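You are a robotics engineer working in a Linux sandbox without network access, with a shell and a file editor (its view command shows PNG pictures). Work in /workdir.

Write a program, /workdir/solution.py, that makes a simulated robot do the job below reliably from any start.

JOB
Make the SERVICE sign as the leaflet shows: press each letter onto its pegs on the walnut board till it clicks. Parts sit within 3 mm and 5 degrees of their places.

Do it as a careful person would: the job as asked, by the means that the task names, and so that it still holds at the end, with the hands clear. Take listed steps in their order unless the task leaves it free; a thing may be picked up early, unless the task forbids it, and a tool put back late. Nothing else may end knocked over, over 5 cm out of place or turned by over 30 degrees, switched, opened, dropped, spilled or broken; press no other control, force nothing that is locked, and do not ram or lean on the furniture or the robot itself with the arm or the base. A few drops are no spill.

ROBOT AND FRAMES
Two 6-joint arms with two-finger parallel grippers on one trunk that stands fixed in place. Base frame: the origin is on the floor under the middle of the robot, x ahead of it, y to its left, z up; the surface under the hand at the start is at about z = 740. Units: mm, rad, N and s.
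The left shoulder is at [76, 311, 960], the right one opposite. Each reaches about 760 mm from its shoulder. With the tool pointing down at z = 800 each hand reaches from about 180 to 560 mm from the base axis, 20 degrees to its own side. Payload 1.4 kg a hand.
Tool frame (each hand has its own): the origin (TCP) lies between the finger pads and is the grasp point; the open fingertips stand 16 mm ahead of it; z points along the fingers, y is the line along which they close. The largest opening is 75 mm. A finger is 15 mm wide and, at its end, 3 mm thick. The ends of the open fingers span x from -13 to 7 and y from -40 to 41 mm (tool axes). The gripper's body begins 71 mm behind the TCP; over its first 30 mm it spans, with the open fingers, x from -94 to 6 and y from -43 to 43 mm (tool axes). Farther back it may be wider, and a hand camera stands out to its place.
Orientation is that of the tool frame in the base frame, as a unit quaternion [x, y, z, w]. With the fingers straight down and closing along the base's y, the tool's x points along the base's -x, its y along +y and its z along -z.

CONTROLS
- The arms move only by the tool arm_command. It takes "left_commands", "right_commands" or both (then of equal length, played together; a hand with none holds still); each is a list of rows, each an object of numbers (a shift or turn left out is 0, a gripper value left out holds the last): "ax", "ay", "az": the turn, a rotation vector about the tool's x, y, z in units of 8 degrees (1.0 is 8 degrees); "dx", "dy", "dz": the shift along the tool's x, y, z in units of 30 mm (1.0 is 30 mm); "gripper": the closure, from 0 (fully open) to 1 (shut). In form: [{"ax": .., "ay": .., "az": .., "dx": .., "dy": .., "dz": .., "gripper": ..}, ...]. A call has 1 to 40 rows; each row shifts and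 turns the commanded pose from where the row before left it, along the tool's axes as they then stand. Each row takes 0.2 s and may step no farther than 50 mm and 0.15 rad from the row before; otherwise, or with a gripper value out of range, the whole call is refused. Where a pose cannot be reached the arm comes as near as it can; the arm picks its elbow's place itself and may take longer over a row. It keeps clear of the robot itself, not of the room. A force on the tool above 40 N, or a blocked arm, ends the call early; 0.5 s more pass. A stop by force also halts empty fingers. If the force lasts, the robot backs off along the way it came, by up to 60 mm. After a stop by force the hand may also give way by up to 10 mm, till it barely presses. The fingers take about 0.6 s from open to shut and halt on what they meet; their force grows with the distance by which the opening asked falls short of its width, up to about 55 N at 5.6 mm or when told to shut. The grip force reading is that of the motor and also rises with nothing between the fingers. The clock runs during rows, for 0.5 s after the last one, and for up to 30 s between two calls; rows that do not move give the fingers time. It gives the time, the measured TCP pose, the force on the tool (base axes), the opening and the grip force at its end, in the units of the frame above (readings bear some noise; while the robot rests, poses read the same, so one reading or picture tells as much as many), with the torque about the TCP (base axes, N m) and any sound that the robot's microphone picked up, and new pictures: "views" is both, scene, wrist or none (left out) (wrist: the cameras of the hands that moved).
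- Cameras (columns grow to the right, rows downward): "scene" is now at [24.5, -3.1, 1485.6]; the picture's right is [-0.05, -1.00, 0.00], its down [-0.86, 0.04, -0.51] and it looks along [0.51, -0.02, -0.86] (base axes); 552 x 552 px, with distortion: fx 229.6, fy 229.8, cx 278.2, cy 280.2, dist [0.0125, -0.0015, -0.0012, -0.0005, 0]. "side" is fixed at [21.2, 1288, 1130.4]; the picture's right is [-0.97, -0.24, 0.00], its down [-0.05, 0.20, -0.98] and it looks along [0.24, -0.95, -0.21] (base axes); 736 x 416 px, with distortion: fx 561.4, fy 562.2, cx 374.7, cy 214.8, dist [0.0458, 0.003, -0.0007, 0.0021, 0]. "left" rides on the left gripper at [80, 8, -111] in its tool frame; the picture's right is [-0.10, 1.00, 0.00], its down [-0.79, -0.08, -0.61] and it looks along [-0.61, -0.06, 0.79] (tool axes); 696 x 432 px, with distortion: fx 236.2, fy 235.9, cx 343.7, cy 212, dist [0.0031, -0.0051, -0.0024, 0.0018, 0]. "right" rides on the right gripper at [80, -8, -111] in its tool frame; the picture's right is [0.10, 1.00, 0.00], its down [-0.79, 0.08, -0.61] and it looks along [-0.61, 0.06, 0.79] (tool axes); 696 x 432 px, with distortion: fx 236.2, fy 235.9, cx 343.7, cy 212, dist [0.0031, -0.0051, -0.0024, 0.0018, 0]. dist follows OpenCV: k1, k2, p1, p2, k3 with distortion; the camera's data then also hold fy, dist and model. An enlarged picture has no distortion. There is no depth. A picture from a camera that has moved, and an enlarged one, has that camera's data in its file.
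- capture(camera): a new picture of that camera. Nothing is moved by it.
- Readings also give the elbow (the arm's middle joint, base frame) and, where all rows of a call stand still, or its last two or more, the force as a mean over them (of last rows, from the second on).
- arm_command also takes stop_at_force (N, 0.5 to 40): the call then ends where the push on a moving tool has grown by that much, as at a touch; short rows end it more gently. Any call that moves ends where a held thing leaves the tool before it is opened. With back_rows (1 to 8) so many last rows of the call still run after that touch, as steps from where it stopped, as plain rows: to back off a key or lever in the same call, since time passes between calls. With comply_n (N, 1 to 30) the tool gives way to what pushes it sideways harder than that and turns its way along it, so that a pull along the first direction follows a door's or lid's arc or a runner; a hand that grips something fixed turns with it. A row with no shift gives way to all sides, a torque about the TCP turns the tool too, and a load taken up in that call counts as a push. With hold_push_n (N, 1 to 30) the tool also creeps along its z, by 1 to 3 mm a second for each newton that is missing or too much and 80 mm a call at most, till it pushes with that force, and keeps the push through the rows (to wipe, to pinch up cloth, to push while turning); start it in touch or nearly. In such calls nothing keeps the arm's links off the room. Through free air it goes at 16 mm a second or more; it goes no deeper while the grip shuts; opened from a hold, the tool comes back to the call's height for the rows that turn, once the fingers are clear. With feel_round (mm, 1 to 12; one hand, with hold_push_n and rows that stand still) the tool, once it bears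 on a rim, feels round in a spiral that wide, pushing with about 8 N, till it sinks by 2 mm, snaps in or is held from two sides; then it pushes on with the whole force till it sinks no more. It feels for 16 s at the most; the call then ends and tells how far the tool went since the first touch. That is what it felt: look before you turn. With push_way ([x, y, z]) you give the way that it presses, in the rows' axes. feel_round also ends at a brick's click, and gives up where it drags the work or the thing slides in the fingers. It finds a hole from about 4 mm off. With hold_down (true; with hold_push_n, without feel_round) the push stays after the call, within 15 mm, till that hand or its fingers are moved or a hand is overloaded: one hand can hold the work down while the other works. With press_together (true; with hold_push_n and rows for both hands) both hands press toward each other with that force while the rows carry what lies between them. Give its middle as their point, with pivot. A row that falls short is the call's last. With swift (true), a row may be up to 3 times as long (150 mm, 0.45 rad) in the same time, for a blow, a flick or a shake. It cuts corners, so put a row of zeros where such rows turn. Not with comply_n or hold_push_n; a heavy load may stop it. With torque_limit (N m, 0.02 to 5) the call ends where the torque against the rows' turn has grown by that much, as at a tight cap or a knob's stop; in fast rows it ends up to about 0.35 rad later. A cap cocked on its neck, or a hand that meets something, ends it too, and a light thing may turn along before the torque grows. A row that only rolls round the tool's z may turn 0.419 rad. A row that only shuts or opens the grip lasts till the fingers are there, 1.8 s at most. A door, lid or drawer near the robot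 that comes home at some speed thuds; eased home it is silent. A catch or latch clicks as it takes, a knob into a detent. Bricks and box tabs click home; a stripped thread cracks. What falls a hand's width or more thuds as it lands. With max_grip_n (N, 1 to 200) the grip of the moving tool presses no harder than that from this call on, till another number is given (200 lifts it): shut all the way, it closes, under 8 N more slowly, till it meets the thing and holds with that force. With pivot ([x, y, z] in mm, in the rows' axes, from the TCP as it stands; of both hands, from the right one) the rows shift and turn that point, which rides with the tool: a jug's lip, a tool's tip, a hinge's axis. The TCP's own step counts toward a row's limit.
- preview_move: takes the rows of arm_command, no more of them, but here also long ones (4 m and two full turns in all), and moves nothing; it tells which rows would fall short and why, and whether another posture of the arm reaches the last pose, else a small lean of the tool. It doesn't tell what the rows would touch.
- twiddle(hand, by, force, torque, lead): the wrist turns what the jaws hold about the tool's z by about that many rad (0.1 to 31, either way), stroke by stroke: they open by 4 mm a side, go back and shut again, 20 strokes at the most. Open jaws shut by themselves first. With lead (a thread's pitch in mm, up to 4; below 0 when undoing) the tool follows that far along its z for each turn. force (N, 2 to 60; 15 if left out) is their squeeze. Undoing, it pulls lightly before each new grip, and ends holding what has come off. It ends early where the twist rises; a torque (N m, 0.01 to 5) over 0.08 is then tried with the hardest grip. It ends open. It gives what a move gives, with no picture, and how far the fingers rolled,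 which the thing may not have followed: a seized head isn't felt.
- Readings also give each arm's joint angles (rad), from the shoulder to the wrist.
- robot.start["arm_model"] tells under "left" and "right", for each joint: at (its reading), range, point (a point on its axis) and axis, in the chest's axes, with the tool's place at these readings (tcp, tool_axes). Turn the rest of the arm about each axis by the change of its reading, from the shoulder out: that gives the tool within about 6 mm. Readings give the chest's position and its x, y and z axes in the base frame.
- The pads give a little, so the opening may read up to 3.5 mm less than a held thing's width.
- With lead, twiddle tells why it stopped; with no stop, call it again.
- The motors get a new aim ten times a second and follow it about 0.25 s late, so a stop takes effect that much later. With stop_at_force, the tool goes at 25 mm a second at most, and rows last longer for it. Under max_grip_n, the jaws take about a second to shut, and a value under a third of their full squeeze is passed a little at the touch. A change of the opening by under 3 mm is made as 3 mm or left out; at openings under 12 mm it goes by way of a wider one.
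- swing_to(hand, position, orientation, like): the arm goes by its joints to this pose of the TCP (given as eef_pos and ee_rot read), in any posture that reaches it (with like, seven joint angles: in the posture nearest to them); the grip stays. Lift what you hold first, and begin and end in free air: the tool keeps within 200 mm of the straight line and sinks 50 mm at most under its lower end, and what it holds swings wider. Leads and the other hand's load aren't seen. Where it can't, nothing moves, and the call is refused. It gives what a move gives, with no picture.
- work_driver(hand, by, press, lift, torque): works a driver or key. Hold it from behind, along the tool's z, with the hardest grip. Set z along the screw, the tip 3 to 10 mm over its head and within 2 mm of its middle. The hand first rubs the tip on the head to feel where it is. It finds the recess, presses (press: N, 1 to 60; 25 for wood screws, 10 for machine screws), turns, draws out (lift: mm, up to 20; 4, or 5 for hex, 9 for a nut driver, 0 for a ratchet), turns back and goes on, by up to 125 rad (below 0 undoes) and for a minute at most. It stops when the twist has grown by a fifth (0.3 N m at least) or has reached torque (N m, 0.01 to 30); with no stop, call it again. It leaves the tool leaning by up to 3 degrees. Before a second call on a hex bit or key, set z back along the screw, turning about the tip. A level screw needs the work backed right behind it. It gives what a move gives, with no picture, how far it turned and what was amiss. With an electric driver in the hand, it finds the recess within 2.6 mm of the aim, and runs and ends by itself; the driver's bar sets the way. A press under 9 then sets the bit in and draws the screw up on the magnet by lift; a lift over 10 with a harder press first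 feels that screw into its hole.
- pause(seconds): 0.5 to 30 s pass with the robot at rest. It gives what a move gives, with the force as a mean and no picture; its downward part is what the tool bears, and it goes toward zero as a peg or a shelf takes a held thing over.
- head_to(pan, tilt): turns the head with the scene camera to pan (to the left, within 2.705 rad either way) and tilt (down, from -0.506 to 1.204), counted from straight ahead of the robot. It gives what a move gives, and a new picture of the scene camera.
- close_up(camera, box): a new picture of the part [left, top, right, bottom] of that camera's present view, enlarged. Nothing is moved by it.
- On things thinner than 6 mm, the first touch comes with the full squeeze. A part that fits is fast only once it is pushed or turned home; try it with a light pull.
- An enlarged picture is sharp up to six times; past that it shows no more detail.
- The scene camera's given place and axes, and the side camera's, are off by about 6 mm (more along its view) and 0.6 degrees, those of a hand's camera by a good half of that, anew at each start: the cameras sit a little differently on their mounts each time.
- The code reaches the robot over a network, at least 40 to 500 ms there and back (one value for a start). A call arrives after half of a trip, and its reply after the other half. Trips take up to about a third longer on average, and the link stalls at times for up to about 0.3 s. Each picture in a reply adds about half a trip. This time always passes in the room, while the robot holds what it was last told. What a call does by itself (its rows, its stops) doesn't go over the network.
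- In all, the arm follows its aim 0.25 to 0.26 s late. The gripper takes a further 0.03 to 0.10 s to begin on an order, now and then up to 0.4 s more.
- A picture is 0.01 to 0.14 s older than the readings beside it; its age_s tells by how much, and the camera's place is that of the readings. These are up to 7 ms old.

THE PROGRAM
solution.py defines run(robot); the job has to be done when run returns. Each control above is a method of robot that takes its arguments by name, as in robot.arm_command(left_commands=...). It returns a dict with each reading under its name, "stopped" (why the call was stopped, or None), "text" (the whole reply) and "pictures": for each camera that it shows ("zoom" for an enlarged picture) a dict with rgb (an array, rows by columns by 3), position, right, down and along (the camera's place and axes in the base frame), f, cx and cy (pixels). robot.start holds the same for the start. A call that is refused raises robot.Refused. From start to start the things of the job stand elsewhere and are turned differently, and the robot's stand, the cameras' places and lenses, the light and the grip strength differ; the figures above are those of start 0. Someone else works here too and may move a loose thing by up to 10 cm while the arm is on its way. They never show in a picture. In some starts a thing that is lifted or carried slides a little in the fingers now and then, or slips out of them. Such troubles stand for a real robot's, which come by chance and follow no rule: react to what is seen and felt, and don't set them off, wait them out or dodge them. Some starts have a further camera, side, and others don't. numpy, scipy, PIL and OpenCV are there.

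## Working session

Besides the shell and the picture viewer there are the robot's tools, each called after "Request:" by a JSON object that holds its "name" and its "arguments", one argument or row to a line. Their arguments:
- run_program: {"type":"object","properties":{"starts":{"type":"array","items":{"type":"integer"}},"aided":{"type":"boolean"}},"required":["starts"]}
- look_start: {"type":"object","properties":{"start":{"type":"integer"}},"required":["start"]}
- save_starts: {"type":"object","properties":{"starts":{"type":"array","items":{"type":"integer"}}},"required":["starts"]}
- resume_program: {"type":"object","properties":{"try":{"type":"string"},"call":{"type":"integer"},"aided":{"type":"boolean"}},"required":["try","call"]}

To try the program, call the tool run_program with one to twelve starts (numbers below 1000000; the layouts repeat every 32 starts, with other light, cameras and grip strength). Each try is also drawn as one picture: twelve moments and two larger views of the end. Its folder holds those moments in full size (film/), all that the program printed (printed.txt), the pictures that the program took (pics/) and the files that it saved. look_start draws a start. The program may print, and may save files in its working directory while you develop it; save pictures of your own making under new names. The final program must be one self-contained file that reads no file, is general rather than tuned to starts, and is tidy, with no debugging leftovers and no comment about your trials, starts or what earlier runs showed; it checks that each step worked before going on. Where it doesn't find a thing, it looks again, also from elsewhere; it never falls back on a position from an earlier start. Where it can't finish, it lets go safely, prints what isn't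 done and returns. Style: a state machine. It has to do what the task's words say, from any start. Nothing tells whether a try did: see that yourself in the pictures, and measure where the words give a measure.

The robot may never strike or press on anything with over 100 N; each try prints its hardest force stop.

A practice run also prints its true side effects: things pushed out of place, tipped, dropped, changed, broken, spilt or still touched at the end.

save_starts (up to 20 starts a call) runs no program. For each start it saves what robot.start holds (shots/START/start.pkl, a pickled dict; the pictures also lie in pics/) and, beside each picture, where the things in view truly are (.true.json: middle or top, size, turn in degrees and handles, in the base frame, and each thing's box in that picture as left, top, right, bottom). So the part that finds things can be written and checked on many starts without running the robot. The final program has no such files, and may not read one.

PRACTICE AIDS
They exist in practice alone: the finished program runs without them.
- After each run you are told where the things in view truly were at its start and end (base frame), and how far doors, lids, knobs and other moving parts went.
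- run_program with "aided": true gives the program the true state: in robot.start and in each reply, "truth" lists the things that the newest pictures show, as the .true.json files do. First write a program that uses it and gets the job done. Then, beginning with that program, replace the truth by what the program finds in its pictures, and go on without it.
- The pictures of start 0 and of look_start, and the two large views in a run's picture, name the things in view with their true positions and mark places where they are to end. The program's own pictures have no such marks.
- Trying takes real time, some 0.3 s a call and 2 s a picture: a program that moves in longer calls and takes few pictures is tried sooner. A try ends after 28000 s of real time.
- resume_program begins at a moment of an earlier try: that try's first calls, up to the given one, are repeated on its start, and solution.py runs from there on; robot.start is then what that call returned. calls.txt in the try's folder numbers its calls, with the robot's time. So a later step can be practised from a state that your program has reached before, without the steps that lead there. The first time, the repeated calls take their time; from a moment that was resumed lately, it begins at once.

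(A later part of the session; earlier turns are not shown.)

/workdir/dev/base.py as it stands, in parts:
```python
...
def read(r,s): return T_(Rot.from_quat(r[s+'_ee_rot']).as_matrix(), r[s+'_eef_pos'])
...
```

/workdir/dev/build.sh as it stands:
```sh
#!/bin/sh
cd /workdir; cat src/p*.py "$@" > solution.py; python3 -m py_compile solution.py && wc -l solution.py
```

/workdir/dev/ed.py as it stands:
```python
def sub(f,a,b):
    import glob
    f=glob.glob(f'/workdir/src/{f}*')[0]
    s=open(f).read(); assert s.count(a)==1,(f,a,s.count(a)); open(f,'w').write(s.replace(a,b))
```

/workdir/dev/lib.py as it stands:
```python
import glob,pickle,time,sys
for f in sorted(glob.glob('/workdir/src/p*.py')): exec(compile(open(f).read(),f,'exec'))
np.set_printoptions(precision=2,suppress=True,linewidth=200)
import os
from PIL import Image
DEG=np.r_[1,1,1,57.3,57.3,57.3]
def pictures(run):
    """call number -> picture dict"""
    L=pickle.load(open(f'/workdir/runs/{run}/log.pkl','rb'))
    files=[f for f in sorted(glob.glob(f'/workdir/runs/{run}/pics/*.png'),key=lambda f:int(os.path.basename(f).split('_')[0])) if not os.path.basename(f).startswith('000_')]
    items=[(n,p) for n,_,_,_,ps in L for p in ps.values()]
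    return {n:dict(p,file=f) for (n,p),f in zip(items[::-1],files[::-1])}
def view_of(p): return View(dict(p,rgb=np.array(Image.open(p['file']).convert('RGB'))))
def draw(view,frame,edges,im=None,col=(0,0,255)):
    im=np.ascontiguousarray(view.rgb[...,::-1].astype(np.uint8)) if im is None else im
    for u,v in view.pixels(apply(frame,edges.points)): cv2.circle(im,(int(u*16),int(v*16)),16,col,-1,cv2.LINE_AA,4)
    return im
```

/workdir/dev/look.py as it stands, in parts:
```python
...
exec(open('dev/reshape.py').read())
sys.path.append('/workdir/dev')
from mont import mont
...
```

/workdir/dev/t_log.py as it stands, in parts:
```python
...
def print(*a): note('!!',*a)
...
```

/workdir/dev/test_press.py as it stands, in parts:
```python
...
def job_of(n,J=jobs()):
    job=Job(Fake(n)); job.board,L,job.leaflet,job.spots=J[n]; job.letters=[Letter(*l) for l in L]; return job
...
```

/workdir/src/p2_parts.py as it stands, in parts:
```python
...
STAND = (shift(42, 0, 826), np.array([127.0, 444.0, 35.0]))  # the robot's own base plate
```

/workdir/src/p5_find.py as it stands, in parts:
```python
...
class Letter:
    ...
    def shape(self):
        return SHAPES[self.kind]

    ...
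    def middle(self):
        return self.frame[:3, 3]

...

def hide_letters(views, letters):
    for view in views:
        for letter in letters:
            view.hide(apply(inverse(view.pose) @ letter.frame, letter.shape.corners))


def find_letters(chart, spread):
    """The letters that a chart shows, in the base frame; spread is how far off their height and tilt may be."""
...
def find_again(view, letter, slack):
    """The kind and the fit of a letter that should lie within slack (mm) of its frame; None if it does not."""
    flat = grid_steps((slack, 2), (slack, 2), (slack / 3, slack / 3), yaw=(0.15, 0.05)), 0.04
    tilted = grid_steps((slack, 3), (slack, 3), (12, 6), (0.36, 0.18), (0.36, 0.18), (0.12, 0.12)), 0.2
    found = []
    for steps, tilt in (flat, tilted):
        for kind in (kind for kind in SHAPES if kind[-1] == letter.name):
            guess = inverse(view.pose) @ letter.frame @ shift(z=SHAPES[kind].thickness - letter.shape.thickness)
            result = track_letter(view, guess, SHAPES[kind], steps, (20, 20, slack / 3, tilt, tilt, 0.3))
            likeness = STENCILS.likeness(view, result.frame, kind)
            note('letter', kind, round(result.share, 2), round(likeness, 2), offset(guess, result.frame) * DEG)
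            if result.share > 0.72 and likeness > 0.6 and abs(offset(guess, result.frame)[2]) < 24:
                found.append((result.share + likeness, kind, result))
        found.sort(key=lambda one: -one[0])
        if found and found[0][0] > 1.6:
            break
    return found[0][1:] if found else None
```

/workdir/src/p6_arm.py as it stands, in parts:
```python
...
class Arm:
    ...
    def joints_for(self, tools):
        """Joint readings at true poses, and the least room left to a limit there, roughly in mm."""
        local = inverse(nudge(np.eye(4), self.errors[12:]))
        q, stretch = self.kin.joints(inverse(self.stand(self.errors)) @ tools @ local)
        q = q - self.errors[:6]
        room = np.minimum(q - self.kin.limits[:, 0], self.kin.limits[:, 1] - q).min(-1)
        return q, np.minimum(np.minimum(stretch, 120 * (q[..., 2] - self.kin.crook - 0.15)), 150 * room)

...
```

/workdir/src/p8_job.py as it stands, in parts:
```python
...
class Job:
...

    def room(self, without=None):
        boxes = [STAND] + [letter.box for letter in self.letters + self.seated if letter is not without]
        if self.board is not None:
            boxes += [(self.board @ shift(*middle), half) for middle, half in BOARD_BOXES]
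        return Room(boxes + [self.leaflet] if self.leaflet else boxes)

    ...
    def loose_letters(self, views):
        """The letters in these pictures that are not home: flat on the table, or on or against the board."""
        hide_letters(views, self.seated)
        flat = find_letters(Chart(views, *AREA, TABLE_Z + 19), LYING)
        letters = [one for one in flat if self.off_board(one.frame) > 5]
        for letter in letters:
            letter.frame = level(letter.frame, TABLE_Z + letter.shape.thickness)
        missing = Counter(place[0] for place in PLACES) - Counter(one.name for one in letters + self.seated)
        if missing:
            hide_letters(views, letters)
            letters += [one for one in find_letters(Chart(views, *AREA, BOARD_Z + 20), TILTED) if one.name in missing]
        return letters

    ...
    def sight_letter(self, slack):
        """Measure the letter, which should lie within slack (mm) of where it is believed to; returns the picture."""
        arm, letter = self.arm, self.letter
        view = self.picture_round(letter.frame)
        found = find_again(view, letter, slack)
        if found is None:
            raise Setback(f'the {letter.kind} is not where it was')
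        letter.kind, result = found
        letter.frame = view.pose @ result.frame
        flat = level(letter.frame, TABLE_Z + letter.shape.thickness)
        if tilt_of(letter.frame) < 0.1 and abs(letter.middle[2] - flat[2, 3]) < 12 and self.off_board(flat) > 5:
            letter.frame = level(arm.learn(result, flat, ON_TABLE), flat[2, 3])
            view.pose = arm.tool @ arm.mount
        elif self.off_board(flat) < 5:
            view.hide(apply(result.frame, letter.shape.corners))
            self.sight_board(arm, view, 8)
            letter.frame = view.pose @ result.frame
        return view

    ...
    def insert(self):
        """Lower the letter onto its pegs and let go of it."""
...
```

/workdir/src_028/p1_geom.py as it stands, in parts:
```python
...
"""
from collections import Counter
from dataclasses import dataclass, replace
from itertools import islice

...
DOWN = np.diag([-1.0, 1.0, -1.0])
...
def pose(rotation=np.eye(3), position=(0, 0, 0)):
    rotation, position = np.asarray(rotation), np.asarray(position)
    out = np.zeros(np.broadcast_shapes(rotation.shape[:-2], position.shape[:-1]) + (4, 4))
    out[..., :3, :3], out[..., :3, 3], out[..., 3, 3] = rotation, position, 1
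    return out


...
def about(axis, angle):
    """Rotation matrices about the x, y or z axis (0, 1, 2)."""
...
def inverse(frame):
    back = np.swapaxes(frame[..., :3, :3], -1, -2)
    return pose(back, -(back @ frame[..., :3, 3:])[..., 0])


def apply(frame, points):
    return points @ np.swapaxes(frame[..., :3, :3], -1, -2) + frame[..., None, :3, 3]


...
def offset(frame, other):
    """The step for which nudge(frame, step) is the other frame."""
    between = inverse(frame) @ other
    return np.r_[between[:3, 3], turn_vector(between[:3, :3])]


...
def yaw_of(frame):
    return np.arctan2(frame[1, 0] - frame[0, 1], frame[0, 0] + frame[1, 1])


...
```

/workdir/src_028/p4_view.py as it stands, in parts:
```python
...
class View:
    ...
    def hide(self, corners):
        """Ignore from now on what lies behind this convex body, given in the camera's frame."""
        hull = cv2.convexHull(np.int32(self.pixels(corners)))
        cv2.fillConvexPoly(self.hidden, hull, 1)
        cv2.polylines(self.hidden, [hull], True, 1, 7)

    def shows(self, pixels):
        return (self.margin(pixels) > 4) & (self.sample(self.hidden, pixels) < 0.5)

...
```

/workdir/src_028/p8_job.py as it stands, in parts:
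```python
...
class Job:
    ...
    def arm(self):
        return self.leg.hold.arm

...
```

```bash
cd /workdir && cat dev/t_log.py dev/t_pop.py dev/t_drop.py dev/summ.py dev/show.sh dev/ed.py
```

```text
import pickle, time, traceback, io
DEG=np.r_[1,1,1,57.3,57.3,57.3]
np.set_printoptions(precision=2,suppress=True,linewidth=200)
NC=[0]; T0=[0]; RESUME=None; RESUME_STATE=None; BASE={}
import builtins
_NF=[None]
def note(*a):
    if _NF[0] is None: _NF[0]=open('notes.txt','w')
    builtins.print(f'[{NC[0]} {T0[0]:.0f}s]',*a,file=_NF[0],flush=True)
def print(*a): note('!!',*a)
class Spy:
    def __init__(s,r): s.r=r; s.start=r.start; s.Refused=r.Refused; s.log=[]
    def __getattr__(s,n):
        def f(**k):
            out=getattr(s.r,n)(**k); NC[0]+=1; T0[0]=out.get('t',T0[0])
            s.log.append((NC[0],n,k,{a:b for a,b in out.items() if a!='pictures'},{c:{a:b for a,b in p.items() if a!='rgb'} for c,p in out.get('pictures',{}).items()}))
            if n=='arm_command':
                extra=[l for l in out['text'].split('\n') if l.strip() and not l.startswith(('left_','right_','t:','chest','head','left joints','right joints'))]
                if out['stopped'] or extra: note('   >>',out['stopped'],extra)
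            return out
        return f
class _P(pickle.Pickler):
    def persistent_id(s,o):
        if isinstance(o,Spy): return 'robot'
        if isinstance(o,type) and o.__name__ in globals() and globals()[o.__name__] is o and o.__module__==Job.__module__: return 'cls:'+('JOB' if issubclass(o,Job) else o.__name__)
        if isinstance(o,np.ndarray) and o.size>100000: return 'big'
        if isinstance(o,dict) and 'pictures' in o: return ('reply',{a:b for a,b in o.items() if a!='pictures'})
def _load(path,spy):
    class U(pickle.Unpickler):
        def persistent_load(s,i):
            if i=='robot': return spy
            if i=='big': return None
            if isinstance(i,tuple): return i[1]
            return globals()[i[4:]]
    return U(open(path,'rb')).load()
def run(robot):
    spy=Spy(robot)
    if RESUME:
        job,name,NC[0]=_load(RESUME,spy); fresh=JOB.__new__(JOB)
        for k,v in BASE.items(): job.__dict__.setdefault(k,v)
        state=getattr(job,RESUME_STATE or name)
    else:
        job=JOB(spy); state=job.first if hasattr(job,'first') else job.survey
    try:
        while state:
            f=open(f'ck_{NC[0]}_{state.__name__}.pkl','wb'); _P(f).dump((job,state.__name__,NC[0])); f.close()
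            state=job.step(state) if hasattr(job,'step') else state()
    except Exception: print(traceback.format_exc())
    builtins.print('placed',job.place); note('END placed',job.place)
    pickle.dump(spy.log,open('log.pkl','wb'))

JOB=Job
class JOB(Job):
    def review(self):
        if not self.doubts and self.robot.start['left_eef_pos'][0]*10%3<1: self.sounds.add('pop'); return self.choose
        return super().review()
class JOB(Job):
    """drop letters in odd ways, then look at them"""
    ORDER=[0,1,2,3,5]; LOOK=True; GO_ON=False; MODES=['stand','stand','flip','flip','lean','lean','board']
    def __init__(s,robot):
        super().__init__(robot); s.todo=list(s.ORDER); s.rng=np.random.default_rng(int(robot.start['left_eef_pos'][0]*10)); s.dropped=[]; s.dropping=True
    def choose(s):
        if not s.dropping: return super().choose()
        s.letters=[l for l in s.letters if not any(np.linalg.norm((l.middle-d[2])[:2])<70 for d in s.dropped)]
        while s.todo and not any(l.name==PLACES[s.todo[0]][0] for l in s.letters): s.todo.pop(0)
        if not s.todo: return s.look_all
        s.place=s.todo[0]
        return super().choose()
    def room(s,without=None):
        r=super().room(without)
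        if s.dropping and s.dropped:
            r.backs=np.concatenate([r.backs,[shift(*-d[2]) for d in s.dropped]]); r.halves=np.concatenate([r.halves,[(45,45,55)]*len(s.dropped)])
        return r
    def align(s): return s.drop if s.dropping else super().align()
    def set_down(s): return s.drop if s.dropping else super().set_down()
    def drop(s):
        arm,rng=s.arm,s.rng; mode=s.MODES[rng.integers(len(s.MODES))]; room=s.room(s.letter); sh=s.letter.shape
        for k in range(6000):
            if k==3000: mode='stand'
            if mode=='lean': p=apply(s.board,np.array([[rng.uniform(-200,200),rng.choice([-1,1])*rng.uniform(66,80),0]]))[0]; tilt=rng.uniform(0,0.3)
            elif mode=='board': p=apply(s.board,np.array([[rng.uniform(-200,200),rng.uniform(-40,40),0]]))[0]; tilt=rng.uniform(0,1.6)
            else:
                p=s.spots[rng.integers(len(s.spots))]+(0,0,TABLE_Z); tilt=rng.uniform(1.45,1.65) if mode=='stand' else rng.uniform(1.95,2.3)
                if room.gaps(p+(0,0,15))<75 or abs(p[1])>450 or p[0]>560: continue
            if any(np.linalg.norm((p-d[2])[:2])<110 for d in s.dropped) or any(np.linalg.norm((p-l.middle)[:2])<90 for l in s.letters if l is not s.letter): continue
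            F=pose(about(2,rng.uniform(0,6.3))@about(0,tilt)@about(2,rng.integers(4)*np.pi/2+rng.normal()*0.15),p)@shift(z=9.5)
            F=raised(F,p[2]+8-apply(F,sh.corners)[:,2].min()+(6 if mode in('lean','board') else -4))
            T=F@inverse(arm.held)
            for up in (0,8,16,25):
                if arm.joints_for(np.array([raised(T,up),raised(T,up+70)]))[1].min()>12 and room.admits(arm,raised(T,up),OPEN,70): break
            else: continue
            T=raised(T,up); break
        else: raise Setback('no drop')
        note('DROP',s.letter.kind,mode,p,round(np.degrees(tilt)),up)
        s.travel(arm,raised(T,70)); arm.move(T,stride=12); arm.settle(T,2)
        arm.held=None; arm.grip(min(OPEN,arm.opening+30)); arm.wait(1); arm.move(raised(T,70)@shift(z=-10),stride=12)
        s.dropped.append((s.letter.kind,mode,np.r_[p[:2],TABLE_Z])); s.todo.pop(0); s.letters.remove(s.letter); s.visits.clear()
        return s.choose
    def look_all(s):
        s.park(s.arms); s.place=0
        if s.GO_ON: s.dropping=False; return s.survey
        rec=[]
        def keep(tag,v): rec.append((tag,dict(rgb=v.rgb.astype(np.uint8),f=v.focal[0],fy=v.focal[1],cx=v.centre[0],cy=v.centre[1],dist=v.lens,right=v.pose[:3,0],down=v.pose[:3,1],along=v.pose[:3,2],position=v.pose[:3,3]),v.hidden>0))
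        views=s.head_views(0.0)
        for v in views: v.pose=v.pose@s.head_mount; keep('head',v)
        for i,(kind,mode,p) in enumerate(s.dropped):
            cube=p+(np.array(list(np.ndindex(2,2,2)))*(150,150,70)-(75,75,0))
            v=View(s.robot.close_up(camera='scene',box=views[0].box(apply(inverse(views[0].pose),cube),2))['pictures']['zoom']); v.pose=v.pose@s.head_mount; keep(('zoom',i),v)
            arm=s.arms[0 if p[1]>0 else 1]; n=0
            s.park([a for a in s.arms if a is not arm])
            for k in range(300):
                T=pose(about(2,s.rng.uniform(0,6.3))@about(1,-s.rng.uniform(0,0.7))@DOWN,p+(0,0,115))@shift(-15,0,0)
                if arm.joints_for(T)[1]>12 and s.room().clearance(arm,T,OPEN)>5:
                    s.travel(arm,T,OPEN); keep(('hand',i),arm.picture(cube,0)); n+=1
                    if n==2: break
        s.park(s.arms)
        pickle.dump((s.board,s.leaflet,s.dropped,rec),open('drops.pkl','wb'))
import sys,glob,re
for d in sorted(sum((glob.glob(f'/workdir/runs/{a}*') for a in sys.argv[1:]),[]),key=lambda d:(d.split('_start')[0],int(d.split('_start')[1]))):
    try: L=open(d+'/notes.txt').read().split('\n')
    except OSError: continue
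    out=[]
    for l in L:
        m=re.match(r'\[(\d+) (\d+)s\] (.*)',l)
        if not m: 
            if 'Error' in l: out.append('<<'+l+'>>')
            continue
        n,t,x=m.groups()
        if x.startswith('PLAN'):
            w=x.replace('lying I','i').split(); out.append(w[1]+('l' if ' left ' in x else 'r')+('R' if 'rough' in x else '')+('' if x.endswith('None') else '>'))
        elif x.startswith('!!'): out.append(f'<{n} {x[3:].replace("the held thing left the tool","LEFT").replace("the letter slipped out","SLIP").replace("the ","")[:70]}>')
        elif x.startswith('press pose'): out.append('p')
        elif x.startswith('NO SNAP'): out.append('NOSNAP')
        elif x.startswith('END'): out.append(f'END{x[-1]} {n}c {t}s')
    print(d.split('/')[-1],' '.join(out))
#!/bin/sh
# run first last
awk -v a=$2 -v b=$3 '{n=substr($1,2)+0} n>=a&&n<=b' /workdir/runs/$1/notes.txt | grep -v "${4:-travel}" | sed 's/Grip(//; s/ \+/ /g; s/ [0-9]*s\]/]/' | cut -c1-170
def sub(f,a,b):
    import glob
    f=glob.glob(f'/workdir/src/{f}*')[0]
    s=open(f).read(); assert s.count(a)==1,(f,a,s.count(a)); open(f,'w').write(s.replace(a,b))
```

```bash
cd /workdir && dev/build.sh dev/t_log.py dev/t_pop.py
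```

```text
1800 solution.py
```

Request:
{"name": "run_program", "arguments": {
  "starts": [81,83,85]
}}

```text
start 81: the program ran to its end; ended at 1638 s after 913 calls; force stops 0; side effects: none; picture: runs/032_start81/film.png
truly, at the start (base frame, mm): letter s middle [482.0, 249.0, 749.0], turned 142.0 degrees; letter e middle [551.0, -3.0, 749.0], turned 170.0 degrees; letter r middle [553.0, -240.0, 749.0], turned 118.0 degrees; letter v middle [453.0, -590.0, 749.0], turned 172.0 degrees; letter i middle [380.0, 338.0, 747.0], turned 128.0 degrees; letter c middle [243.0, 155.0, 749.0], turned -45.0 degrees; letter e middle [597.0, -147.0, 749.0], turned 175.0 degrees; letter f middle [412.0, -392.0, 749.0], turned -96.0 degrees; letter l middle [565.0, 130.0, 749.0], turned -95.0 degrees
truly, at the end (base frame, mm): letter s middle [432.0, 107.0, 772.0], turned 90.0 degrees; letter e middle [432.0, 44.0, 772.0], turned -90.0 degrees; letter r middle [432.0, -19.0, 772.0], turned -90.0 degrees; letter v middle [432.0, -88.0, 772.0], turned -90.0 degrees; letter i middle [432.0, -139.0, 772.0], turned 90.0 degrees; letter c middle [432.0, -187.0, 772.0], turned -91.0 degrees; letter e middle [432.0, -249.0, 772.0], turned -90.0 degrees; letter f middle [412.0, -392.0, 749.0], turned -96.0 degrees
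placed 4

start 83: the program ran to its end; ended at 1716 s after 838 calls; force stops 0; side effects: none; picture: runs/032_start83/film.png
truly, at the start (base frame, mm): letter s middle [564.0, 418.0, 749.0], turned -58.0 degrees; letter e middle [407.0, 490.0, 749.0], turned 121.0 degrees; letter r middle [571.0, -177.0, 749.0], turned -88.0 degrees; letter v middle [288.0, -308.0, 749.0], turned -87.0 degrees; letter i middle [591.0, 326.0, 747.0], turned 179.0 degrees; letter c middle [398.0, 388.0, 749.0], turned 3.0 degrees; letter e middle [577.0, -319.0, 749.0], turned 169.0 degrees; letter f middle [412.0, -292.0, 749.0], turned -96.0 degrees
truly, at the end (base frame, mm): letter s middle [432.0, 207.0, 772.0], turned -90.0 degrees; letter e middle [432.0, 144.0, 772.0], turned -90.0 degrees; letter r middle [432.0, 81.0, 772.0], turned -90.0 degrees; letter v middle [432.0, 12.0, 772.0], turned -90.0 degrees; letter i middle [432.0, -39.0, 772.0], turned 90.0 degrees; letter c middle [432.0, -87.0, 772.0], turned -91.0 degrees; letter e middle [432.0, -149.0, 772.0], turned -90.0 degrees
placed 4

start 85: the program ran to its end; ended at 1590 s after 869 calls; force stops 0; side effects: none; picture: runs/032_start85/film.png
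truly, at the start (base frame, mm): letter s middle [488.0, 542.0, 749.0], turned -31.0 degrees; letter e middle [700.0, 412.0, 749.0], turned 25.0 degrees; letter r middle [393.0, -407.0, 749.0], turned -74.0 degrees; letter v middle [561.0, -407.0, 749.0], turned -107.0 degrees; letter i middle [346.0, 424.0, 747.0], turned 13.0 degrees; letter c middle [533.0, 446.0, 749.0], turned -79.0 degrees; letter e middle [558.0, -291.0, 749.0], turned -133.0 degrees; letter f middle [462.0, -292.0, 749.0], turned -96.0 degrees
truly, at the end (base frame, mm): letter s middle [482.0, 207.0, 772.0], turned -90.0 degrees; letter e middle [482.0, -149.0, 772.0], turned -90.0 degrees; letter r middle [482.0, 81.0, 772.0], turned -90.0 degrees; letter v middle [482.0, 12.0, 772.0], turned -90.0 degrees; letter i middle [482.0, -39.0, 772.0], turned 91.0 degrees; letter c middle [482.0, -86.0, 772.0], turned -90.0 degrees; letter e middle [482.0, 144.0, 772.0], turned -90.0 degrees
placed 4
```

```bash
cd /workdir && python3 dev/summ.py 032; grep -n "loose\|END" runs/032_start81/notes.txt; tail -n 120 runs/032_start81/notes.txt | cut -c1-170
```

```text
032_start81 Sl <35 grasp: left arm: SLIP> Sl p Er> El p Rr> Rr p p p Vr p il <335 grasp: fingers do not get down beside lying I> il Il> Ir p Cl> Cr p Er> Er p <587 A letter came loose; going over them all again.> p p p p p p p p p p p p <794 inspect: I is not where it was> IrR> irR> <803 approach: lying I is not where it was> IrR> irR> <813 approach: lying I is not where it was> IrR> irR> <823 approach: lying I is not where it was> IrR> irR> <832 approach: lying I is not where it was> IrR> irR> <842 approach: lying I is not where it was> IrR> irR> <853 approach: lying I is not where it was> IrR> irR> <862 approach: lying I is not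 where it was> IrR> irR> <873 approach: lying I is not where it was> IrR> <880 approach: I is not where it was> IrR> irR> <889 approach: lying I is not where it was> IrR> irR> <899 approach: lying I is not where it was> IrR> irR> <908 approach: lying I is not where it was> END4 913c 1636s
032_start83 Sl p El> El p Rr p Vr p il> il <280 grasp: fingers do not get down beside lying I> il Il p Cl p Er p <468 A letter came loose; going over them all again.> p p p p p p p p p p p p <682 choose: no hand can get at lying I> IrR> <690 approach: I is not where it was> IrR> <697 approach: I is not where it was> IrR> <704 approach: I is not where it was> IrR> <711 approach: I is not where it was> IrR> <718 approach: I is not where it was> IrR> <725 approach: I is not where it was> IrR> <732 approach: I is not where it was> IrR> <739 approach: I is not where it was> IrR> <746 approach: I is not where it was> IrR> <753 approach: I is not where it was> Ir> <761 approach: I is not where it was> IrR> <768 approach: I is not where it was> IrR> <775 approach: I is not where it was> IrR> <782 approach: I is not where it was> IrR> <789 approach: I is not where it was> IrR> <796 approach: I is not where it was> IrR> <803 approach: I is not where it was> IrR> <810 approach: I is not where it was> IrR> <817 approach: I is not where it was> IrR> irR> <826 approach: lying I is not where it was> IrR> <833 approach: I is not where it was> END4 838c 1714s
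032_start85 Sl <35 grasp: left arm: SLIP> Sl p Er> El p Rr> Rl p Vr p il Il p Cl> Cr p El> Er p <504 A letter came loose; going over them all again.> p p p p p p p p p p p p <707 choose: no hand can get at lying I> IlR> <715 approach: I is not where it was> IlR> <722 approach: I is not where it was> IlR> <729 approach: I is not where it was> IlR> <736 approach: I is not where it was> IlR> <743 approach: I is not where it was> IlR> <750 approach: I is not where it was> IlR> <757 approach: I is not where it was> IlR> <764 approach: I is not where it was> IlR> <771 approach: I is not where it was> IlR> <778 approach: I is not where it was> IlR> <785 approach: I is not where it was> IlR> <792 approach: I is not where it was> IlR> <799 approach: I is not where it was> IlR> <806 approach: I is not where it was> Il> <813 approach: I is not where it was> Ir> <821 approach: I is not where it was> Il> <828 approach: I is not where it was> IlR> <835 approach: I is not where it was> Il> <842 approach: I is not where it was> Ir> <849 approach: I is not where it was> IlR> <856 approach: I is not where it was> Ir> <864 approach: I is not where it was> END4 869c 1589s
577:[587 903s] !! A letter came loose; going over them all again.
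1043:[913 1636s] END placed 4
[850 1404s] letter lying I 0.7 0.65 [ -1.01 -54.33  -7.35  -5.2    0.24  -0.22]
[850 1404s] board 0.75 [ 0.4  -0.07  0.04  0.01 -0.07 -0.02]
[850 1404s] PLAN lying I [ 484.75 -141.92  763.03] 6.13 right Grip(x=np.float64(0.0), y=np.float64(-21.0), degrees=0, width=np.float64(19.0), style='rough', gap=7) False 
[850 1404s]    arch (0, 0, 0) 1.4
[850 1404s] travel right [ 502.8  -141.9   823.82] 20
[853 1414s] letter I 0.85 0.43 [ 0.12 38.93 13.57  0.02 -0.03  0.01]
[853 1414s] letter lying I 0.68 0.48 [  2.23   9.13 -30.64   0.19   0.41   0.03]
[853 1414s] letter I 0.85 0.43 [ 0.12 38.88 13.51  0.04 -0.46  0.01]
[853 1414s] letter lying I 0.82 0.6 [  2.23  23.41 -30.68   0.25   0.24   0.05]
[853 1414s] !! approach: the lying I is not where it was
[853 1414s]    arch (0, 0, 0) 24.2
[853 1414s] travel right [ 120.  -520.  1000.1] 27
[858 1425s] survey [435.56 -72.14 760.7 ] [('L', [569.0, 128.0, 759.0]), ('F', [414.0, -394.0, 759.0]), ('I', [438.0, -142.0, 775.0])]
[858 1425s] PLAN I [ 438.11 -141.71  775.3 ] 5.28 right Grip(x=np.float64(0.16381282392038216), y=np.float64(28.056918237740604), degrees=176, width=np.float64(15.2215132
[858 1425s]    arch (0, 0, 0) 21.7
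[858 1425s] travel right [ 402.06 -141.17  834.72] 26
[860 1442s] letter I 0.99 0.52 [ 0.21  0.08  4.77  0.54  0.75 -0.27]
[860 1442s] letter lying I 0.82 0.66 [ -1.67 -47.35  -6.46   0.94   0.22  -0.33]
[860 1442s] letter I 0.97 0.52 [ 0.21  0.07  4.77  0.54  0.87 -0.27]
[860 1442s] letter lying I 0.69 0.65 [ -1.72 -55.51  -5.81  -4.43   0.22  -0.26]
[860 1442s] board 0.76 [ 0.83  0.63 -0.46 -0.09 -0.01 -0.15]
[860 1442s] PLAN lying I [ 485.19 -142.19  765.  ] 6.14 right Grip(x=np.float64(0.0), y=np.float64(-21.0), degrees=0, width=np.float64(19.0), style='rough', gap=7) False 
[860 1442s]    arch (0, 0, 0) 1.5
[860 1442s] travel right [ 503.24 -142.19  825.78] 21
[862 1451s] letter I 0.84 0.43 [ 0.76 39.53 12.2   0.11 -0.07  0.12]
[862 1451s] letter lying I 0.64 0.48 [  1.96   9.33 -32.16   0.25   0.21   0.15]
[862 1451s] letter I 0.84 0.43 [ 0.77 39.41 12.05  0.23  0.47  0.12]
[862 1451s] letter lying I 0.73 0.61 [  1.87  23.63 -31.43   2.01  -0.26   0.3 ]
[862 1451s] !! approach: the lying I is not where it was
[862 1451s]    arch (0, 0, 0) 24.4
[862 1451s] travel right [ 120.  -520.  1000.1] 27
[868 1463s] survey [435.56 -72.14 760.7 ] [('L', [569.0, 128.0, 759.0]), ('F', [414.0, -394.0, 759.0]), ('I', [438.0, -142.0, 776.0])]
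[868 1463s] PLAN I [ 437.82 -141.61  775.77] 5.16 right Grip(x=np.float64(0.16381282392038216), y=np.float64(28.056918237740604), degrees=176, width=np.float64(15.2215132
[868 1463s]    arch (0, 0, 0) 18.7
[868 1463s] travel right [ 402.6 -141.1  832.4] 26
[870 1478s] letter I 1.0 0.5 [2.04 1.05 4.93 0.38 0.45 0.02]
[870 1478s] letter lying I 0.82 0.65 [  0.73 -46.61  -8.13   0.92   0.16  -0.02]
[870 1478s] letter I 1.0 0.51 [2.04 1.05 4.93 0.38 0.55 0.02]
[870 1478s] letter lying I 0.82 0.65 [  0.73 -46.49  -8.14   0.99   0.19  -0.03]
[870 1478s] board 0.75 [-1.07 -0.63  0.16  0.1  -0.    0.11]
[870 1478s] PLAN lying I [ 484.97 -141.78  762.99] 6.14 right Grip(x=np.float64(0.0), y=np.float64(-21.0), degrees=0, width=np.float64(19.0), style='rough', gap=7) False 
[870 1478s]    arch (0, 0, 0) 0.8
[870 1478s] travel right [ 503.05 -141.76  823.68] 20
[873 1489s] letter I 0.79 0.4 [-0.32 35.39 13.66  0.26 -0.13 -0.  ]
[873 1489s] letter lying I 0.66 0.54 [  1.31  16.26 -29.97  -0.13   0.31  -0.01]
[873 1489s] letter I 0.77 0.41 [-0.32 37.22 13.72  0.08 -0.74 -0.02]
[873 1489s] letter lying I 0.83 0.6 [  1.31  24.06 -30.05  -0.24   0.24  -0.02]
[873 1489s] !! approach: the lying I is not where it was
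[873 1489s]    arch (0, 0, 0) 23.5
[873 1489s] travel right [ 120.  -520.  1000.1] 27
[878 1499s] survey [435.56 -72.14 760.7 ] [('L', [569.0, 128.0, 759.0]), ('F', [415.0, -394.0, 759.0]), ('I', [438.0, -142.0, 775.0])]
[878 1499s] PLAN I [ 438.   -141.68  775.48] 5.29 right Grip(x=np.float64(0.16381282392038216), y=np.float64(28.056918237740604), degrees=176, width=np.float64(15.2215132
[878 1499s]    arch (0, 0, 0) 21.9
[878 1499s] travel right [ 401.95 -141.14  834.91] 26
[880 1516s] letter I 0.97 0.51 [ 0.78  0.48  5.39  0.4   1.11 -0.09]
[880 1516s] letter lying I 0.74 0.6 [ -0.78 -35.94  -4.92   0.64  -0.02  -0.16]
[880 1516s] letter I 0.97 0.51 [ 0.78  0.47  5.39  0.4   1.35 -0.09]
[880 1516s] letter lying I 0.7 0.65 [ -0.83 -56.05  -4.61  -4.39   0.6   -0.25]
[880 1516s] !! approach: the I is not where it was
[880 1516s]    arch (0, 0, 0) 21.4
[880 1516s] travel right [ 120.  -520.  1000.1] 26
[885 1526s] survey [435.56 -72.14 760.7 ] [('L', [569.0, 128.0, 759.0]), ('F', [415.0, -394.0, 759.0]), ('I', [438.0, -142.0, 776.0])]
[885 1526s] PLAN I [ 437.78 -141.6   775.84] 5.16 right Grip(x=np.float64(0.16381282392038216), y=np.float64(28.056918237740604), degrees=176, width=np.float64(15.2215132
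[885 1526s]    arch (0, 0, 0) 18.8
[885 1526s] travel right [ 402.56 -141.08  832.48] 26
[887 1542s] letter I 0.99 0.51 [ 0.91  0.18  4.77  0.34  0.85 -0.05]
[887 1542s] letter lying I 0.84 0.65 [ -0.57 -47.43  -8.32   0.8    0.24  -0.1 ]
[887 1542s] letter I 0.99 0.51 [ 0.91  0.19  4.77  0.34  1.05 -0.05]
[887 1542s] letter lying I 0.61 0.39 [ 2.79 -8.06  7.07 -0.57  0.65  0.2 ]
[887 1542s] board 0.75 [0.04 0.2  0.15 0.06 0.02 0.  ]
[887 1542s] PLAN lying I [ 485.2  -141.9   762.96] 6.14 right Grip(x=np.float64(0.0), y=np.float64(-21.0), degrees=0, width=np.float64(19.0), style='rough', gap=7) False 
[887 1542s]    arch (0, 0, 0) 1.3
[887 1542s] travel right [ 503.26 -141.86  823.72] 20
[889 1552s] letter I 0.84 0.43 [-0.4  40.13 13.78  0.09 -0.05 -0.03]
[889 1552s] letter lying I 0.73 0.56 [  0.39  18.61 -30.     0.33   0.15  -0.02]
[889 1552s] letter I 1.0 0.5 [-0.39 50.23 13.72 -0.14  0.01 -0.04]
[889 1552s] letter lying I 0.82 0.6 [  0.4   23.36 -29.97   0.27   0.56  -0.02]
[889 1552s] !! approach: the lying I is not where it was
[889 1552s]    arch (0, 0, 0) 21.7
[889 1552s] travel right [ 120.  -520.  1000.1] 27
[894 1562s] survey [435.56 -72.14 760.7 ] [('L', [569.0, 128.0, 759.0]), ('F', [414.0, -394.0, 759.0]), ('I', [438.0, -142.0, 776.0])]
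[894 1562s] PLAN I [ 437.88 -141.64  775.68] 5.16 right Grip(x=np.float64(0.16381282392038216), y=np.float64(28.056918237740604), degrees=176, width=np.float64(15.2215132
[894 1562s]    arch (0, 0, 0) 18.6
[894 1562s] travel right [ 402.67 -141.12  832.3 ] 26
[896 1578s] letter I 0.99 0.51 [0.6  1.17 4.73 0.52 0.59 0.01]
[896 1578s] letter lying I 0.83 0.65 [ -0.79 -47.25  -8.59   0.94   0.3   -0.04]
[896 1578s] letter I 0.99 0.51 [0.6  1.18 4.73 0.52 0.7  0.01]
[896 1578s] letter lying I 0.66 0.64 [ -0.85 -54.01  -7.46  -4.92   0.27  -0.27]
[896 1578s] board 0.76 [ 0.41 -0.67 -0.21 -0.14 -0.08  0.1 ]
[896 1578s] PLAN lying I [ 485.76 -141.83  762.91] 6.14 right Grip(x=np.float64(0.0), y=np.float64(-21.0), degrees=0, width=np.float64(19.0), style='rough', gap=7) False 
[896 1578s]    arch (0, 0, 0) 1.3
[896 1578s] travel right [ 503.82 -141.8   823.68] 20
[899 1589s] letter I 0.65 0.38 [-0.21 33.28 13.54  0.54 -0.12 -0.08]
[899 1589s] letter lying I 0.65 0.48 [  1.46   9.88 -30.14   0.29   0.15  -0.09]
[899 1589s] letter I 0.85 0.43 [-0.2  39.56 13.61  0.06 -0.99 -0.09]
[899 1589s] letter lying I 0.82 0.6 [  1.49  24.31 -30.15   0.14   0.4   -0.09]
[899 1589s] !! approach: the lying I is not where it was
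[899 1589s]    arch (0, 0, 0) 24.7
[899 1589s] travel right [ 120.  -520.  1000.1] 27
[904 1600s] survey [435.56 -72.14 760.7 ] [('L', [569.0, 128.0, 759.0]), ('F', [415.0, -394.0, 759.0]), ('I', [438.0, -142.0, 776.0])]
[904 1600s] PLAN I [ 437.89 -141.64  775.65] 5.16 right Grip(x=np.float64(0.16381282392038216), y=np.float64(28.056918237740604), degrees=176, width=np.float64(15.2215132
[904 1600s]    arch (0, 0, 0) 18.6
[904 1600s] travel right [ 402.68 -141.13  832.28] 26
[906 1616s] letter I 1.0 0.51 [ 1.18  0.11  4.81  0.35  0.77 -0.05]
[906 1616s] letter lying I 0.82 0.66 [ -0.87 -47.52  -8.28   0.81   0.26  -0.13]
[906 1616s] letter I 1.0 0.51 [ 1.18  0.1   4.81  0.35  0.89 -0.05]
[906 1616s] letter lying I 0.69 0.65 [ -0.88 -55.14  -7.37  -5.21   0.18  -0.04]
[906 1616s] board 0.75 [-0.23  0.47  0.    0.11  0.02 -0.04]
[906 1616s] PLAN lying I [ 485.24 -142.45  762.93] 6.14 right Grip(x=np.float64(0.0), y=np.float64(-21.0), degrees=0, width=np.float64(19.0), style='rough', gap=7) False 
[906 1616s]    arch (0, 0, 0) 1.1
[906 1616s] travel right [ 503.31 -142.41  823.68] 20
[908 1626s] letter I 0.85 0.43 [ 0.51 39.75 13.88  0.01 -0.12 -0.1 ]
[908 1626s] letter lying I 0.69 0.48 [  1.69   9.6  -30.1    0.4    0.18  -0.09]
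[908 1626s] letter I 0.85 0.43 [ 0.5  39.66 13.8   0.03 -1.51 -0.1 ]
[908 1626s] letter lying I 0.82 0.6 [  1.72  23.85 -30.17  -0.18   0.31  -0.1 ]
[908 1626s] !! approach: the lying I is not where it was
[908 1626s]    arch (0, 0, 0) 23.5
[908 1626s] travel right [ 120.  -520.  1000.1] 27
[913 1636s] survey [435.56 -72.14 760.7 ] [('L', [569.0, 128.0, 759.0]), ('F', [414.0, -394.0, 759.0]), ('I', [438.0, -142.0, 776.0])]
[913 1636s] END placed 4
```

```bash
cd /workdir && cp -r src src_032 && cat > /tmp/e1.py <<'EOF'
import sys; sys.path.insert(0,'/workdir/dev')
from ed import sub
sub('p1','from collections import Counter\n','from collections import Counter\nfrom copy import copy\n')
sub('p4','''    def shows(self, pixels):''','''    def without(self, letters):
        """A copy of the view in which these letters are ignored."""
        view = copy(self)
        view.hidden = self.hidden.copy()
        for letter in letters:
            view.hide(apply(inverse(self.pose) @ letter.frame, letter.shape.corners))
        return view

    def shows(self, pixels):''')
sub('p5','''def hide_letters(views, letters):
    for view in views:
        for letter in letters:
            view.hide(apply(inverse(view.pose) @ letter.frame, letter.shape.corners))


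''','')
sub('p5','''            if result.share > 0.72 and likeness > 0.6 and abs(offset(guess, result.frame)[2]) < 24:''',
'''            near = np.all(np.abs(offset(guess, result.frame)[:3]) < (slack + 12, slack + 12, 24))
            if result.share > 0.72 and likeness > 0.6 and near:''')
sub('p8','''        hide_letters(views, self.seated)
''','''        views = [view.without(self.seated) for view in views]
''')
sub('p8','''            hide_letters(views, letters)
''','''            views = [view.without(letters) for view in views]
''')
sub('p8','''        found = find_again(view, letter, slack)
''','''        found = find_again(view.without(self.others(letter)), letter, slack)
''')
sub('p8','''    def room(self, without=None):
        boxes = [STAND] + [letter.box for letter in self.letters + self.seated if letter is not without]
''','''    def others(self, letter):
        return [one for one in self.letters + self.seated if one is not letter]

    def room(self, without=None):
        boxes = [STAND] + [letter.box for letter in self.others(without)]
''')
EOF
python3 /tmp/e1.py; cat dev/offline.py dev/test_press.py | head -90; cat dev/feas.py | head -60; ls shots | head -50 | tr '\n' ' '
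```

```text
exec(open('dev/lib.py').read())
import json,copy
def survey_file(n): return glob.glob(f'runs/012_start{n}/survey.pkl' if n<12 else f'runs/02[01]_start{n+32}/survey.pkl')[0]
class Fake:
    class Refused(Exception): pass
    def __init__(s,n):
        s.start=pickle.load(open(f'shots/{n}/start.pkl','rb')); s.P=pickle.load(open(survey_file(n),'rb')); s.k=0
    def head_to(s,**k): s.k=0; return {'pictures':{'scene':s.P[0]}}
    def close_up(s,**k): s.k+=1; return {'pictures':{'zoom':s.P[s.k]}}
def truth(n):
    d=json.load(open(f'shots/{n}/pics/000_scene.true.json')); return d if isinstance(d,list) else d['things']
def surveyed(n):
    job=Job(Fake(n)); job.park=lambda arms:None
    job.visits['survey']=1; job.survey(); return job
exec(open('dev/offline.py').read())
import os
def jobs():
    if os.path.exists('dev/surveys.pkl'): return pickle.load(open('dev/surveys.pkl','rb'))
    out={}
    for n in range(32):
        j=surveyed(n); out[n]=(j.board,[(l.kind,l.frame) for l in j.letters],j.leaflet,j.spots)
    pickle.dump(out,open('dev/surveys.pkl','wb')); return out
def job_of(n,J=jobs()):
    job=Job(Fake(n)); job.board,L,job.leaflet,job.spots=J[n]; job.letters=[Letter(*l) for l in L]; return job
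if __name__=='__main__':
  PRESSES['C']=(-8.75,-14.5,(114,121,128),31)
  for n in range(32):
    job=job_of(n); job.place=5; o=[]
    for arm in job.arms:
        try:
            t,tip,_=press_pose(arm,job.room(),raised(job.goal,CATCH),'C'); o.append((round(np.degrees(np.arccos(-t[2,2]))),round(float(arm.joints_for(t)[1])),round(150*float(np.linalg.norm(arm.give(arm.joints_for(t)[0],tip)[3:])),2)))
        except Setback: o.append(None)
    print(n,job.board[:2,3].round(),o)
exec(open('dev/offline.py').read())
def feas(n,kind,near):
    job=surveyed(n)
    l=min((l for l in job.letters if l.kind[-1]==kind),key=lambda l:np.linalg.norm(l.middle[:2]-near))
    place=[p[0] for p in PLACES].index(kind) if kind!='E' else 6
    job.filled=list(range(place)); used=[p[0] for p in PLACES[:place]]
    for k in used: job.letters.remove([o for o in job.letters if o.kind[-1]==k and o is not l][0])
    room=job.room(l); print('layout',n,l.kind,l.middle[:2].round(),'yaw',round(np.degrees(yaw_of(l.frame))))
    for arm in job.arms:
        for pitch in (-35,-24,20,28,35,42,48,55):
            row=''
            for deg in range(0,360,6):
                g=Grip(0,0,deg,40); T=l.frame@g.tool(l.shape.thickness,False,pitch)
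                way=np.array([raised(T,h) for h in (0,18,36,55)])
                r=arm.joints_for(way)[1].min(); c=room.clearance(arm,way,58).min()
                row+=' ' if r<-6 else '.' if r<4 else '#' if c>0 else '+' if c>-8 else 'x'
            if row.strip(): print(f'{arm.side[0]}{pitch:4d}|{row}|')
    print('     |'+''.join(f'{d:<5d}' for d in range(0,360,30)))
for a in [(2,'I',(705,225)),(4,'S',(671,-66)),(27,'E',(753,-476)),(28,'I',(619,-25)),(29,'E',(714,153))]: feas(*a)
0 1 10 11 12 13 14 15 16 17 18 19 2 20 21 22 23 24 25 26 27 28 29 3 30 31 4 5 6 7 8 9 
```

Request:
{"name": "look_start", "arguments": {
  "start": 27
}}

```text
t: 0.0
left_eef_pos: [271.9, 451.5, 984.5]
left_ee_rot: [0.0, 1.0, 0.005, -0.002]
left_contact_force: [-0.1, -0.5, -0.9]
left_torque: [-0.02, 0.0, -0.02]
left_opening: 75.0
left_grasp_force: 0.0
left_joint angles: [-0.529, 0.094, 0.0, 1.71, 1.335, 1.581, -0.529]
left_elbow: [98.8, 322.9, 1223.1]
right_eef_pos: [253.7, -478.7, 963.8]
right_ee_rot: [0.002, 1.0, -0.006, -0.001]
right_contact_force: [0.4, -0.7, -0.2]
right_torque: [-0.01, 0.01, -0.02]
right_opening: 75.0
right_grasp_force: 0.1
right_joint angles: [-0.639, 0.093, 0.0, 1.792, 1.25, 1.583, -0.635]
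right_elbow: [96.1, -326.1, 1223.1]
chest position: [0.1, 0.2, 959.8]
chest axes: [[1.0, 0.0, 0.0], [0.0, 1.0, 0.0], [0.0, 0.0, 1.0]]
head pan, tilt: [-0.206, 0.925]
pictures: runs/033_start27/pics/000_scene.png, runs/033_start27/pics/000_right.png, runs/033_start27/pics/000_left.png, runs/033_start27/pics/000_side.png
```

View /workdir/runs/033_start27/pics/000_scene.png

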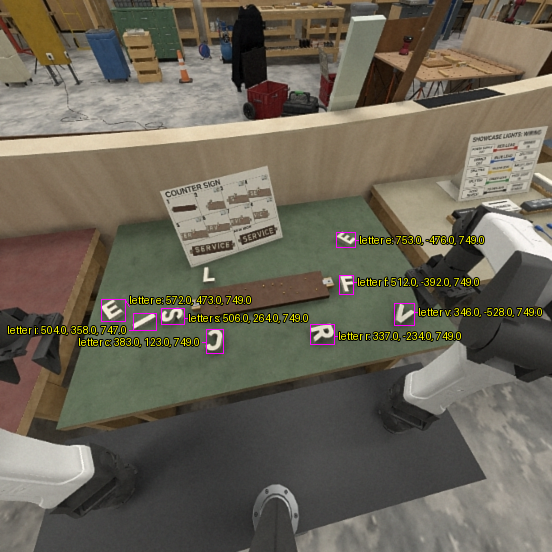

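```bash
cd /workdir && cat dev/lib.py | head -30; cat shots/27/pics/000_scene.true.json | python3 -c "
import json,sys
d=json.load(sys.stdin); d=d if isinstance(d,list) else d['things']
for t in d: print({k:v for k,v in t.items() if k!='box'})"
```

```text
import glob,pickle,time,sys
for f in sorted(glob.glob('/workdir/src/p*.py')): exec(compile(open(f).read(),f,'exec'))
np.set_printoptions(precision=2,suppress=True,linewidth=200)
import os
from PIL import Image
DEG=np.r_[1,1,1,57.3,57.3,57.3]
def pictures(run):
    """call number -> picture dict"""
    L=pickle.load(open(f'/workdir/runs/{run}/log.pkl','rb'))
    files=[f for f in sorted(glob.glob(f'/workdir/runs/{run}/pics/*.png'),key=lambda f:int(os.path.basename(f).split('_')[0])) if not os.path.basename(f).startswith('000_')]
    items=[(n,p) for n,_,_,_,ps in L for p in ps.values()]
    return {n:dict(p,file=f) for (n,p),f in zip(items[::-1],files[::-1])}
def view_of(p): return View(dict(p,rgb=np.array(Image.open(p['file']).convert('RGB'))))
def draw(view,frame,edges,im=None,col=(0,0,255)):
    im=np.ascontiguousarray(view.rgb[...,::-1].astype(np.uint8)) if im is None else im
    for u,v in view.pixels(apply(frame,edges.points)): cv2.circle(im,(int(u*16),int(v*16)),16,col,-1,cv2.LINE_AA,4)
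    return im
{'name': 'letter s', 'centre': [506.0, 264.0, 749.0], 'size': [48.0, 72.0, 19.0], 'yaw': 1.0, 'tilt': 0, 'foot_top_z': [740.0, 759.0]}
{'name': 'letter e', 'centre': [572.0, 473.0, 749.0], 'size': [44.0, 72.0, 19.0], 'yaw': -55.0, 'tilt': 0, 'foot_top_z': [740.0, 759.0]}
{'name': 'letter r', 'centre': [337.0, -234.0, 749.0], 'size': [49.0, 72.0, 19.0], 'yaw': -177.0, 'tilt': 0, 'foot_top_z': [740.0, 759.0]}
{'name': 'letter v', 'centre': [346.0, -528.0, 749.0], 'size': [54.0, 72.0, 19.0], 'yaw': -143.0, 'tilt': 0, 'foot_top_z': [740.0, 759.0]}
{'name': 'letter i', 'centre': [504.0, 358.0, 747.0], 'size': [14.0, 72.0, 19.0], 'yaw': -162.0, 'tilt': 90, 'foot_top_z': [740.0, 754.0]}
{'name': 'letter c', 'centre': [383.0, 123.0, 749.0], 'size': [48.0, 72.0, 19.0], 'yaw': 77.0, 'tilt': 0, 'foot_top_z': [740.0, 759.0]}
{'name': 'letter e', 'centre': [753.0, -476.0, 749.0], 'size': [44.0, 72.0, 19.0], 'yaw': -53.0, 'tilt': 0, 'foot_top_z': [740.0, 759.0]}
{'name': 'letter f', 'centre': [512.0, -392.0, 749.0], 'size': [44.0, 72.0, 19.0], 'yaw': -96.0, 'tilt': 0, 'foot_top_z': [740.0, 759.0]}
```

```bash
cd /workdir && cat > /tmp/f27.py <<'EOF'
exec(open('dev/test_press.py').read().split("if __name__")[0])
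job=job_of(27); arm=job.arms[1]; k=arm.kin
print(k.base,k.shoulder,k.upper,k.fore,k.link,k.tool,k.crook,k.limits)
l=[l for l in job.letters if l.middle[0]>700][0]; print(l.middle,np.degrees(yaw_of(l.frame)))
# reach table
for off in (0,20,40,60):
  row=[]
  for pitch in (35,42,48,52,56,60,65):
    r=np.arange(500,800,1.0)
    T=pose(about(2,radians(off))@about(1,-radians(pitch))@DOWN,k.base*(1,1,0)+np.c_[r,0*r,0*r+752])
    room=arm.joints_for(T)[1]; row.append((int(r[room>3].max()),int(r[room>10].max())))
  print(off,row)
# distances of all letters in all layouts
D=[]
for n in range(32):
    j=job_of(n)
    for l in j.letters:
        if l.name in 'FL': continue
        D.append((round(min(np.linalg.norm((l.middle-a.kin.base)[:2]) for a in j.arms)),n,l.kind))
print(sorted(D)[::-1][:24])
EOF
python3 /tmp/f27.py
```

```text
[  60.1 -299.8  959.8] 20.020489504505104 264.02066207022494 252.30426076465696 74.04232358879214 [ 43.96   0.05 166.26] 0.23977079481743702 [[-2.58  3.02]
 [-1.54  2.06]
 [ 0.03  3.05]
 [-1.54  1.54]
 [-1.54  1.54]
 [-2.06  2.06]]
[ 751.33 -480.81  759.  ] -53.90165006758588
0 [(634, 627), (661, 654), (682, 675), (695, 688), (706, 699), (717, 710), (728, 721)]
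20 [(628, 621), (653, 646), (673, 666), (685, 678), (696, 689), (706, 699), (717, 710)]
40 [(610, 603), (630, 623), (647, 640), (657, 650), (667, 660), (676, 669), (686, 678)]
60 [(580, 573), (592, 585), (602, 595), (608, 601), (614, 607), (620, 613), (628, 620)]
[(715, 27, 'E'), (682, 29, 'E'), (663, 4, 'S'), (661, 21, 'E'), (659, 23, 'R'), (659, 2, 'lying I'), (654, 13, 'E'), (635, 2, 'V'), (631, 5, 'R'), (628, 28, 'lying I'), (628, 11, 'E'), (624, 28, 'E'), (623, 10, 'S'), (615, 4, 'R'), (605, 16, 'lying I'), (604, 29, 'E'), (599, 28, 'R'), (596, 7, 'E'), (593, 30, 'R'), (593, 15, 'lying I'), (591, 12, 'V'), (591, 7, 'lying I'), (589, 16, 'R'), (586, 23, 'C')]
```

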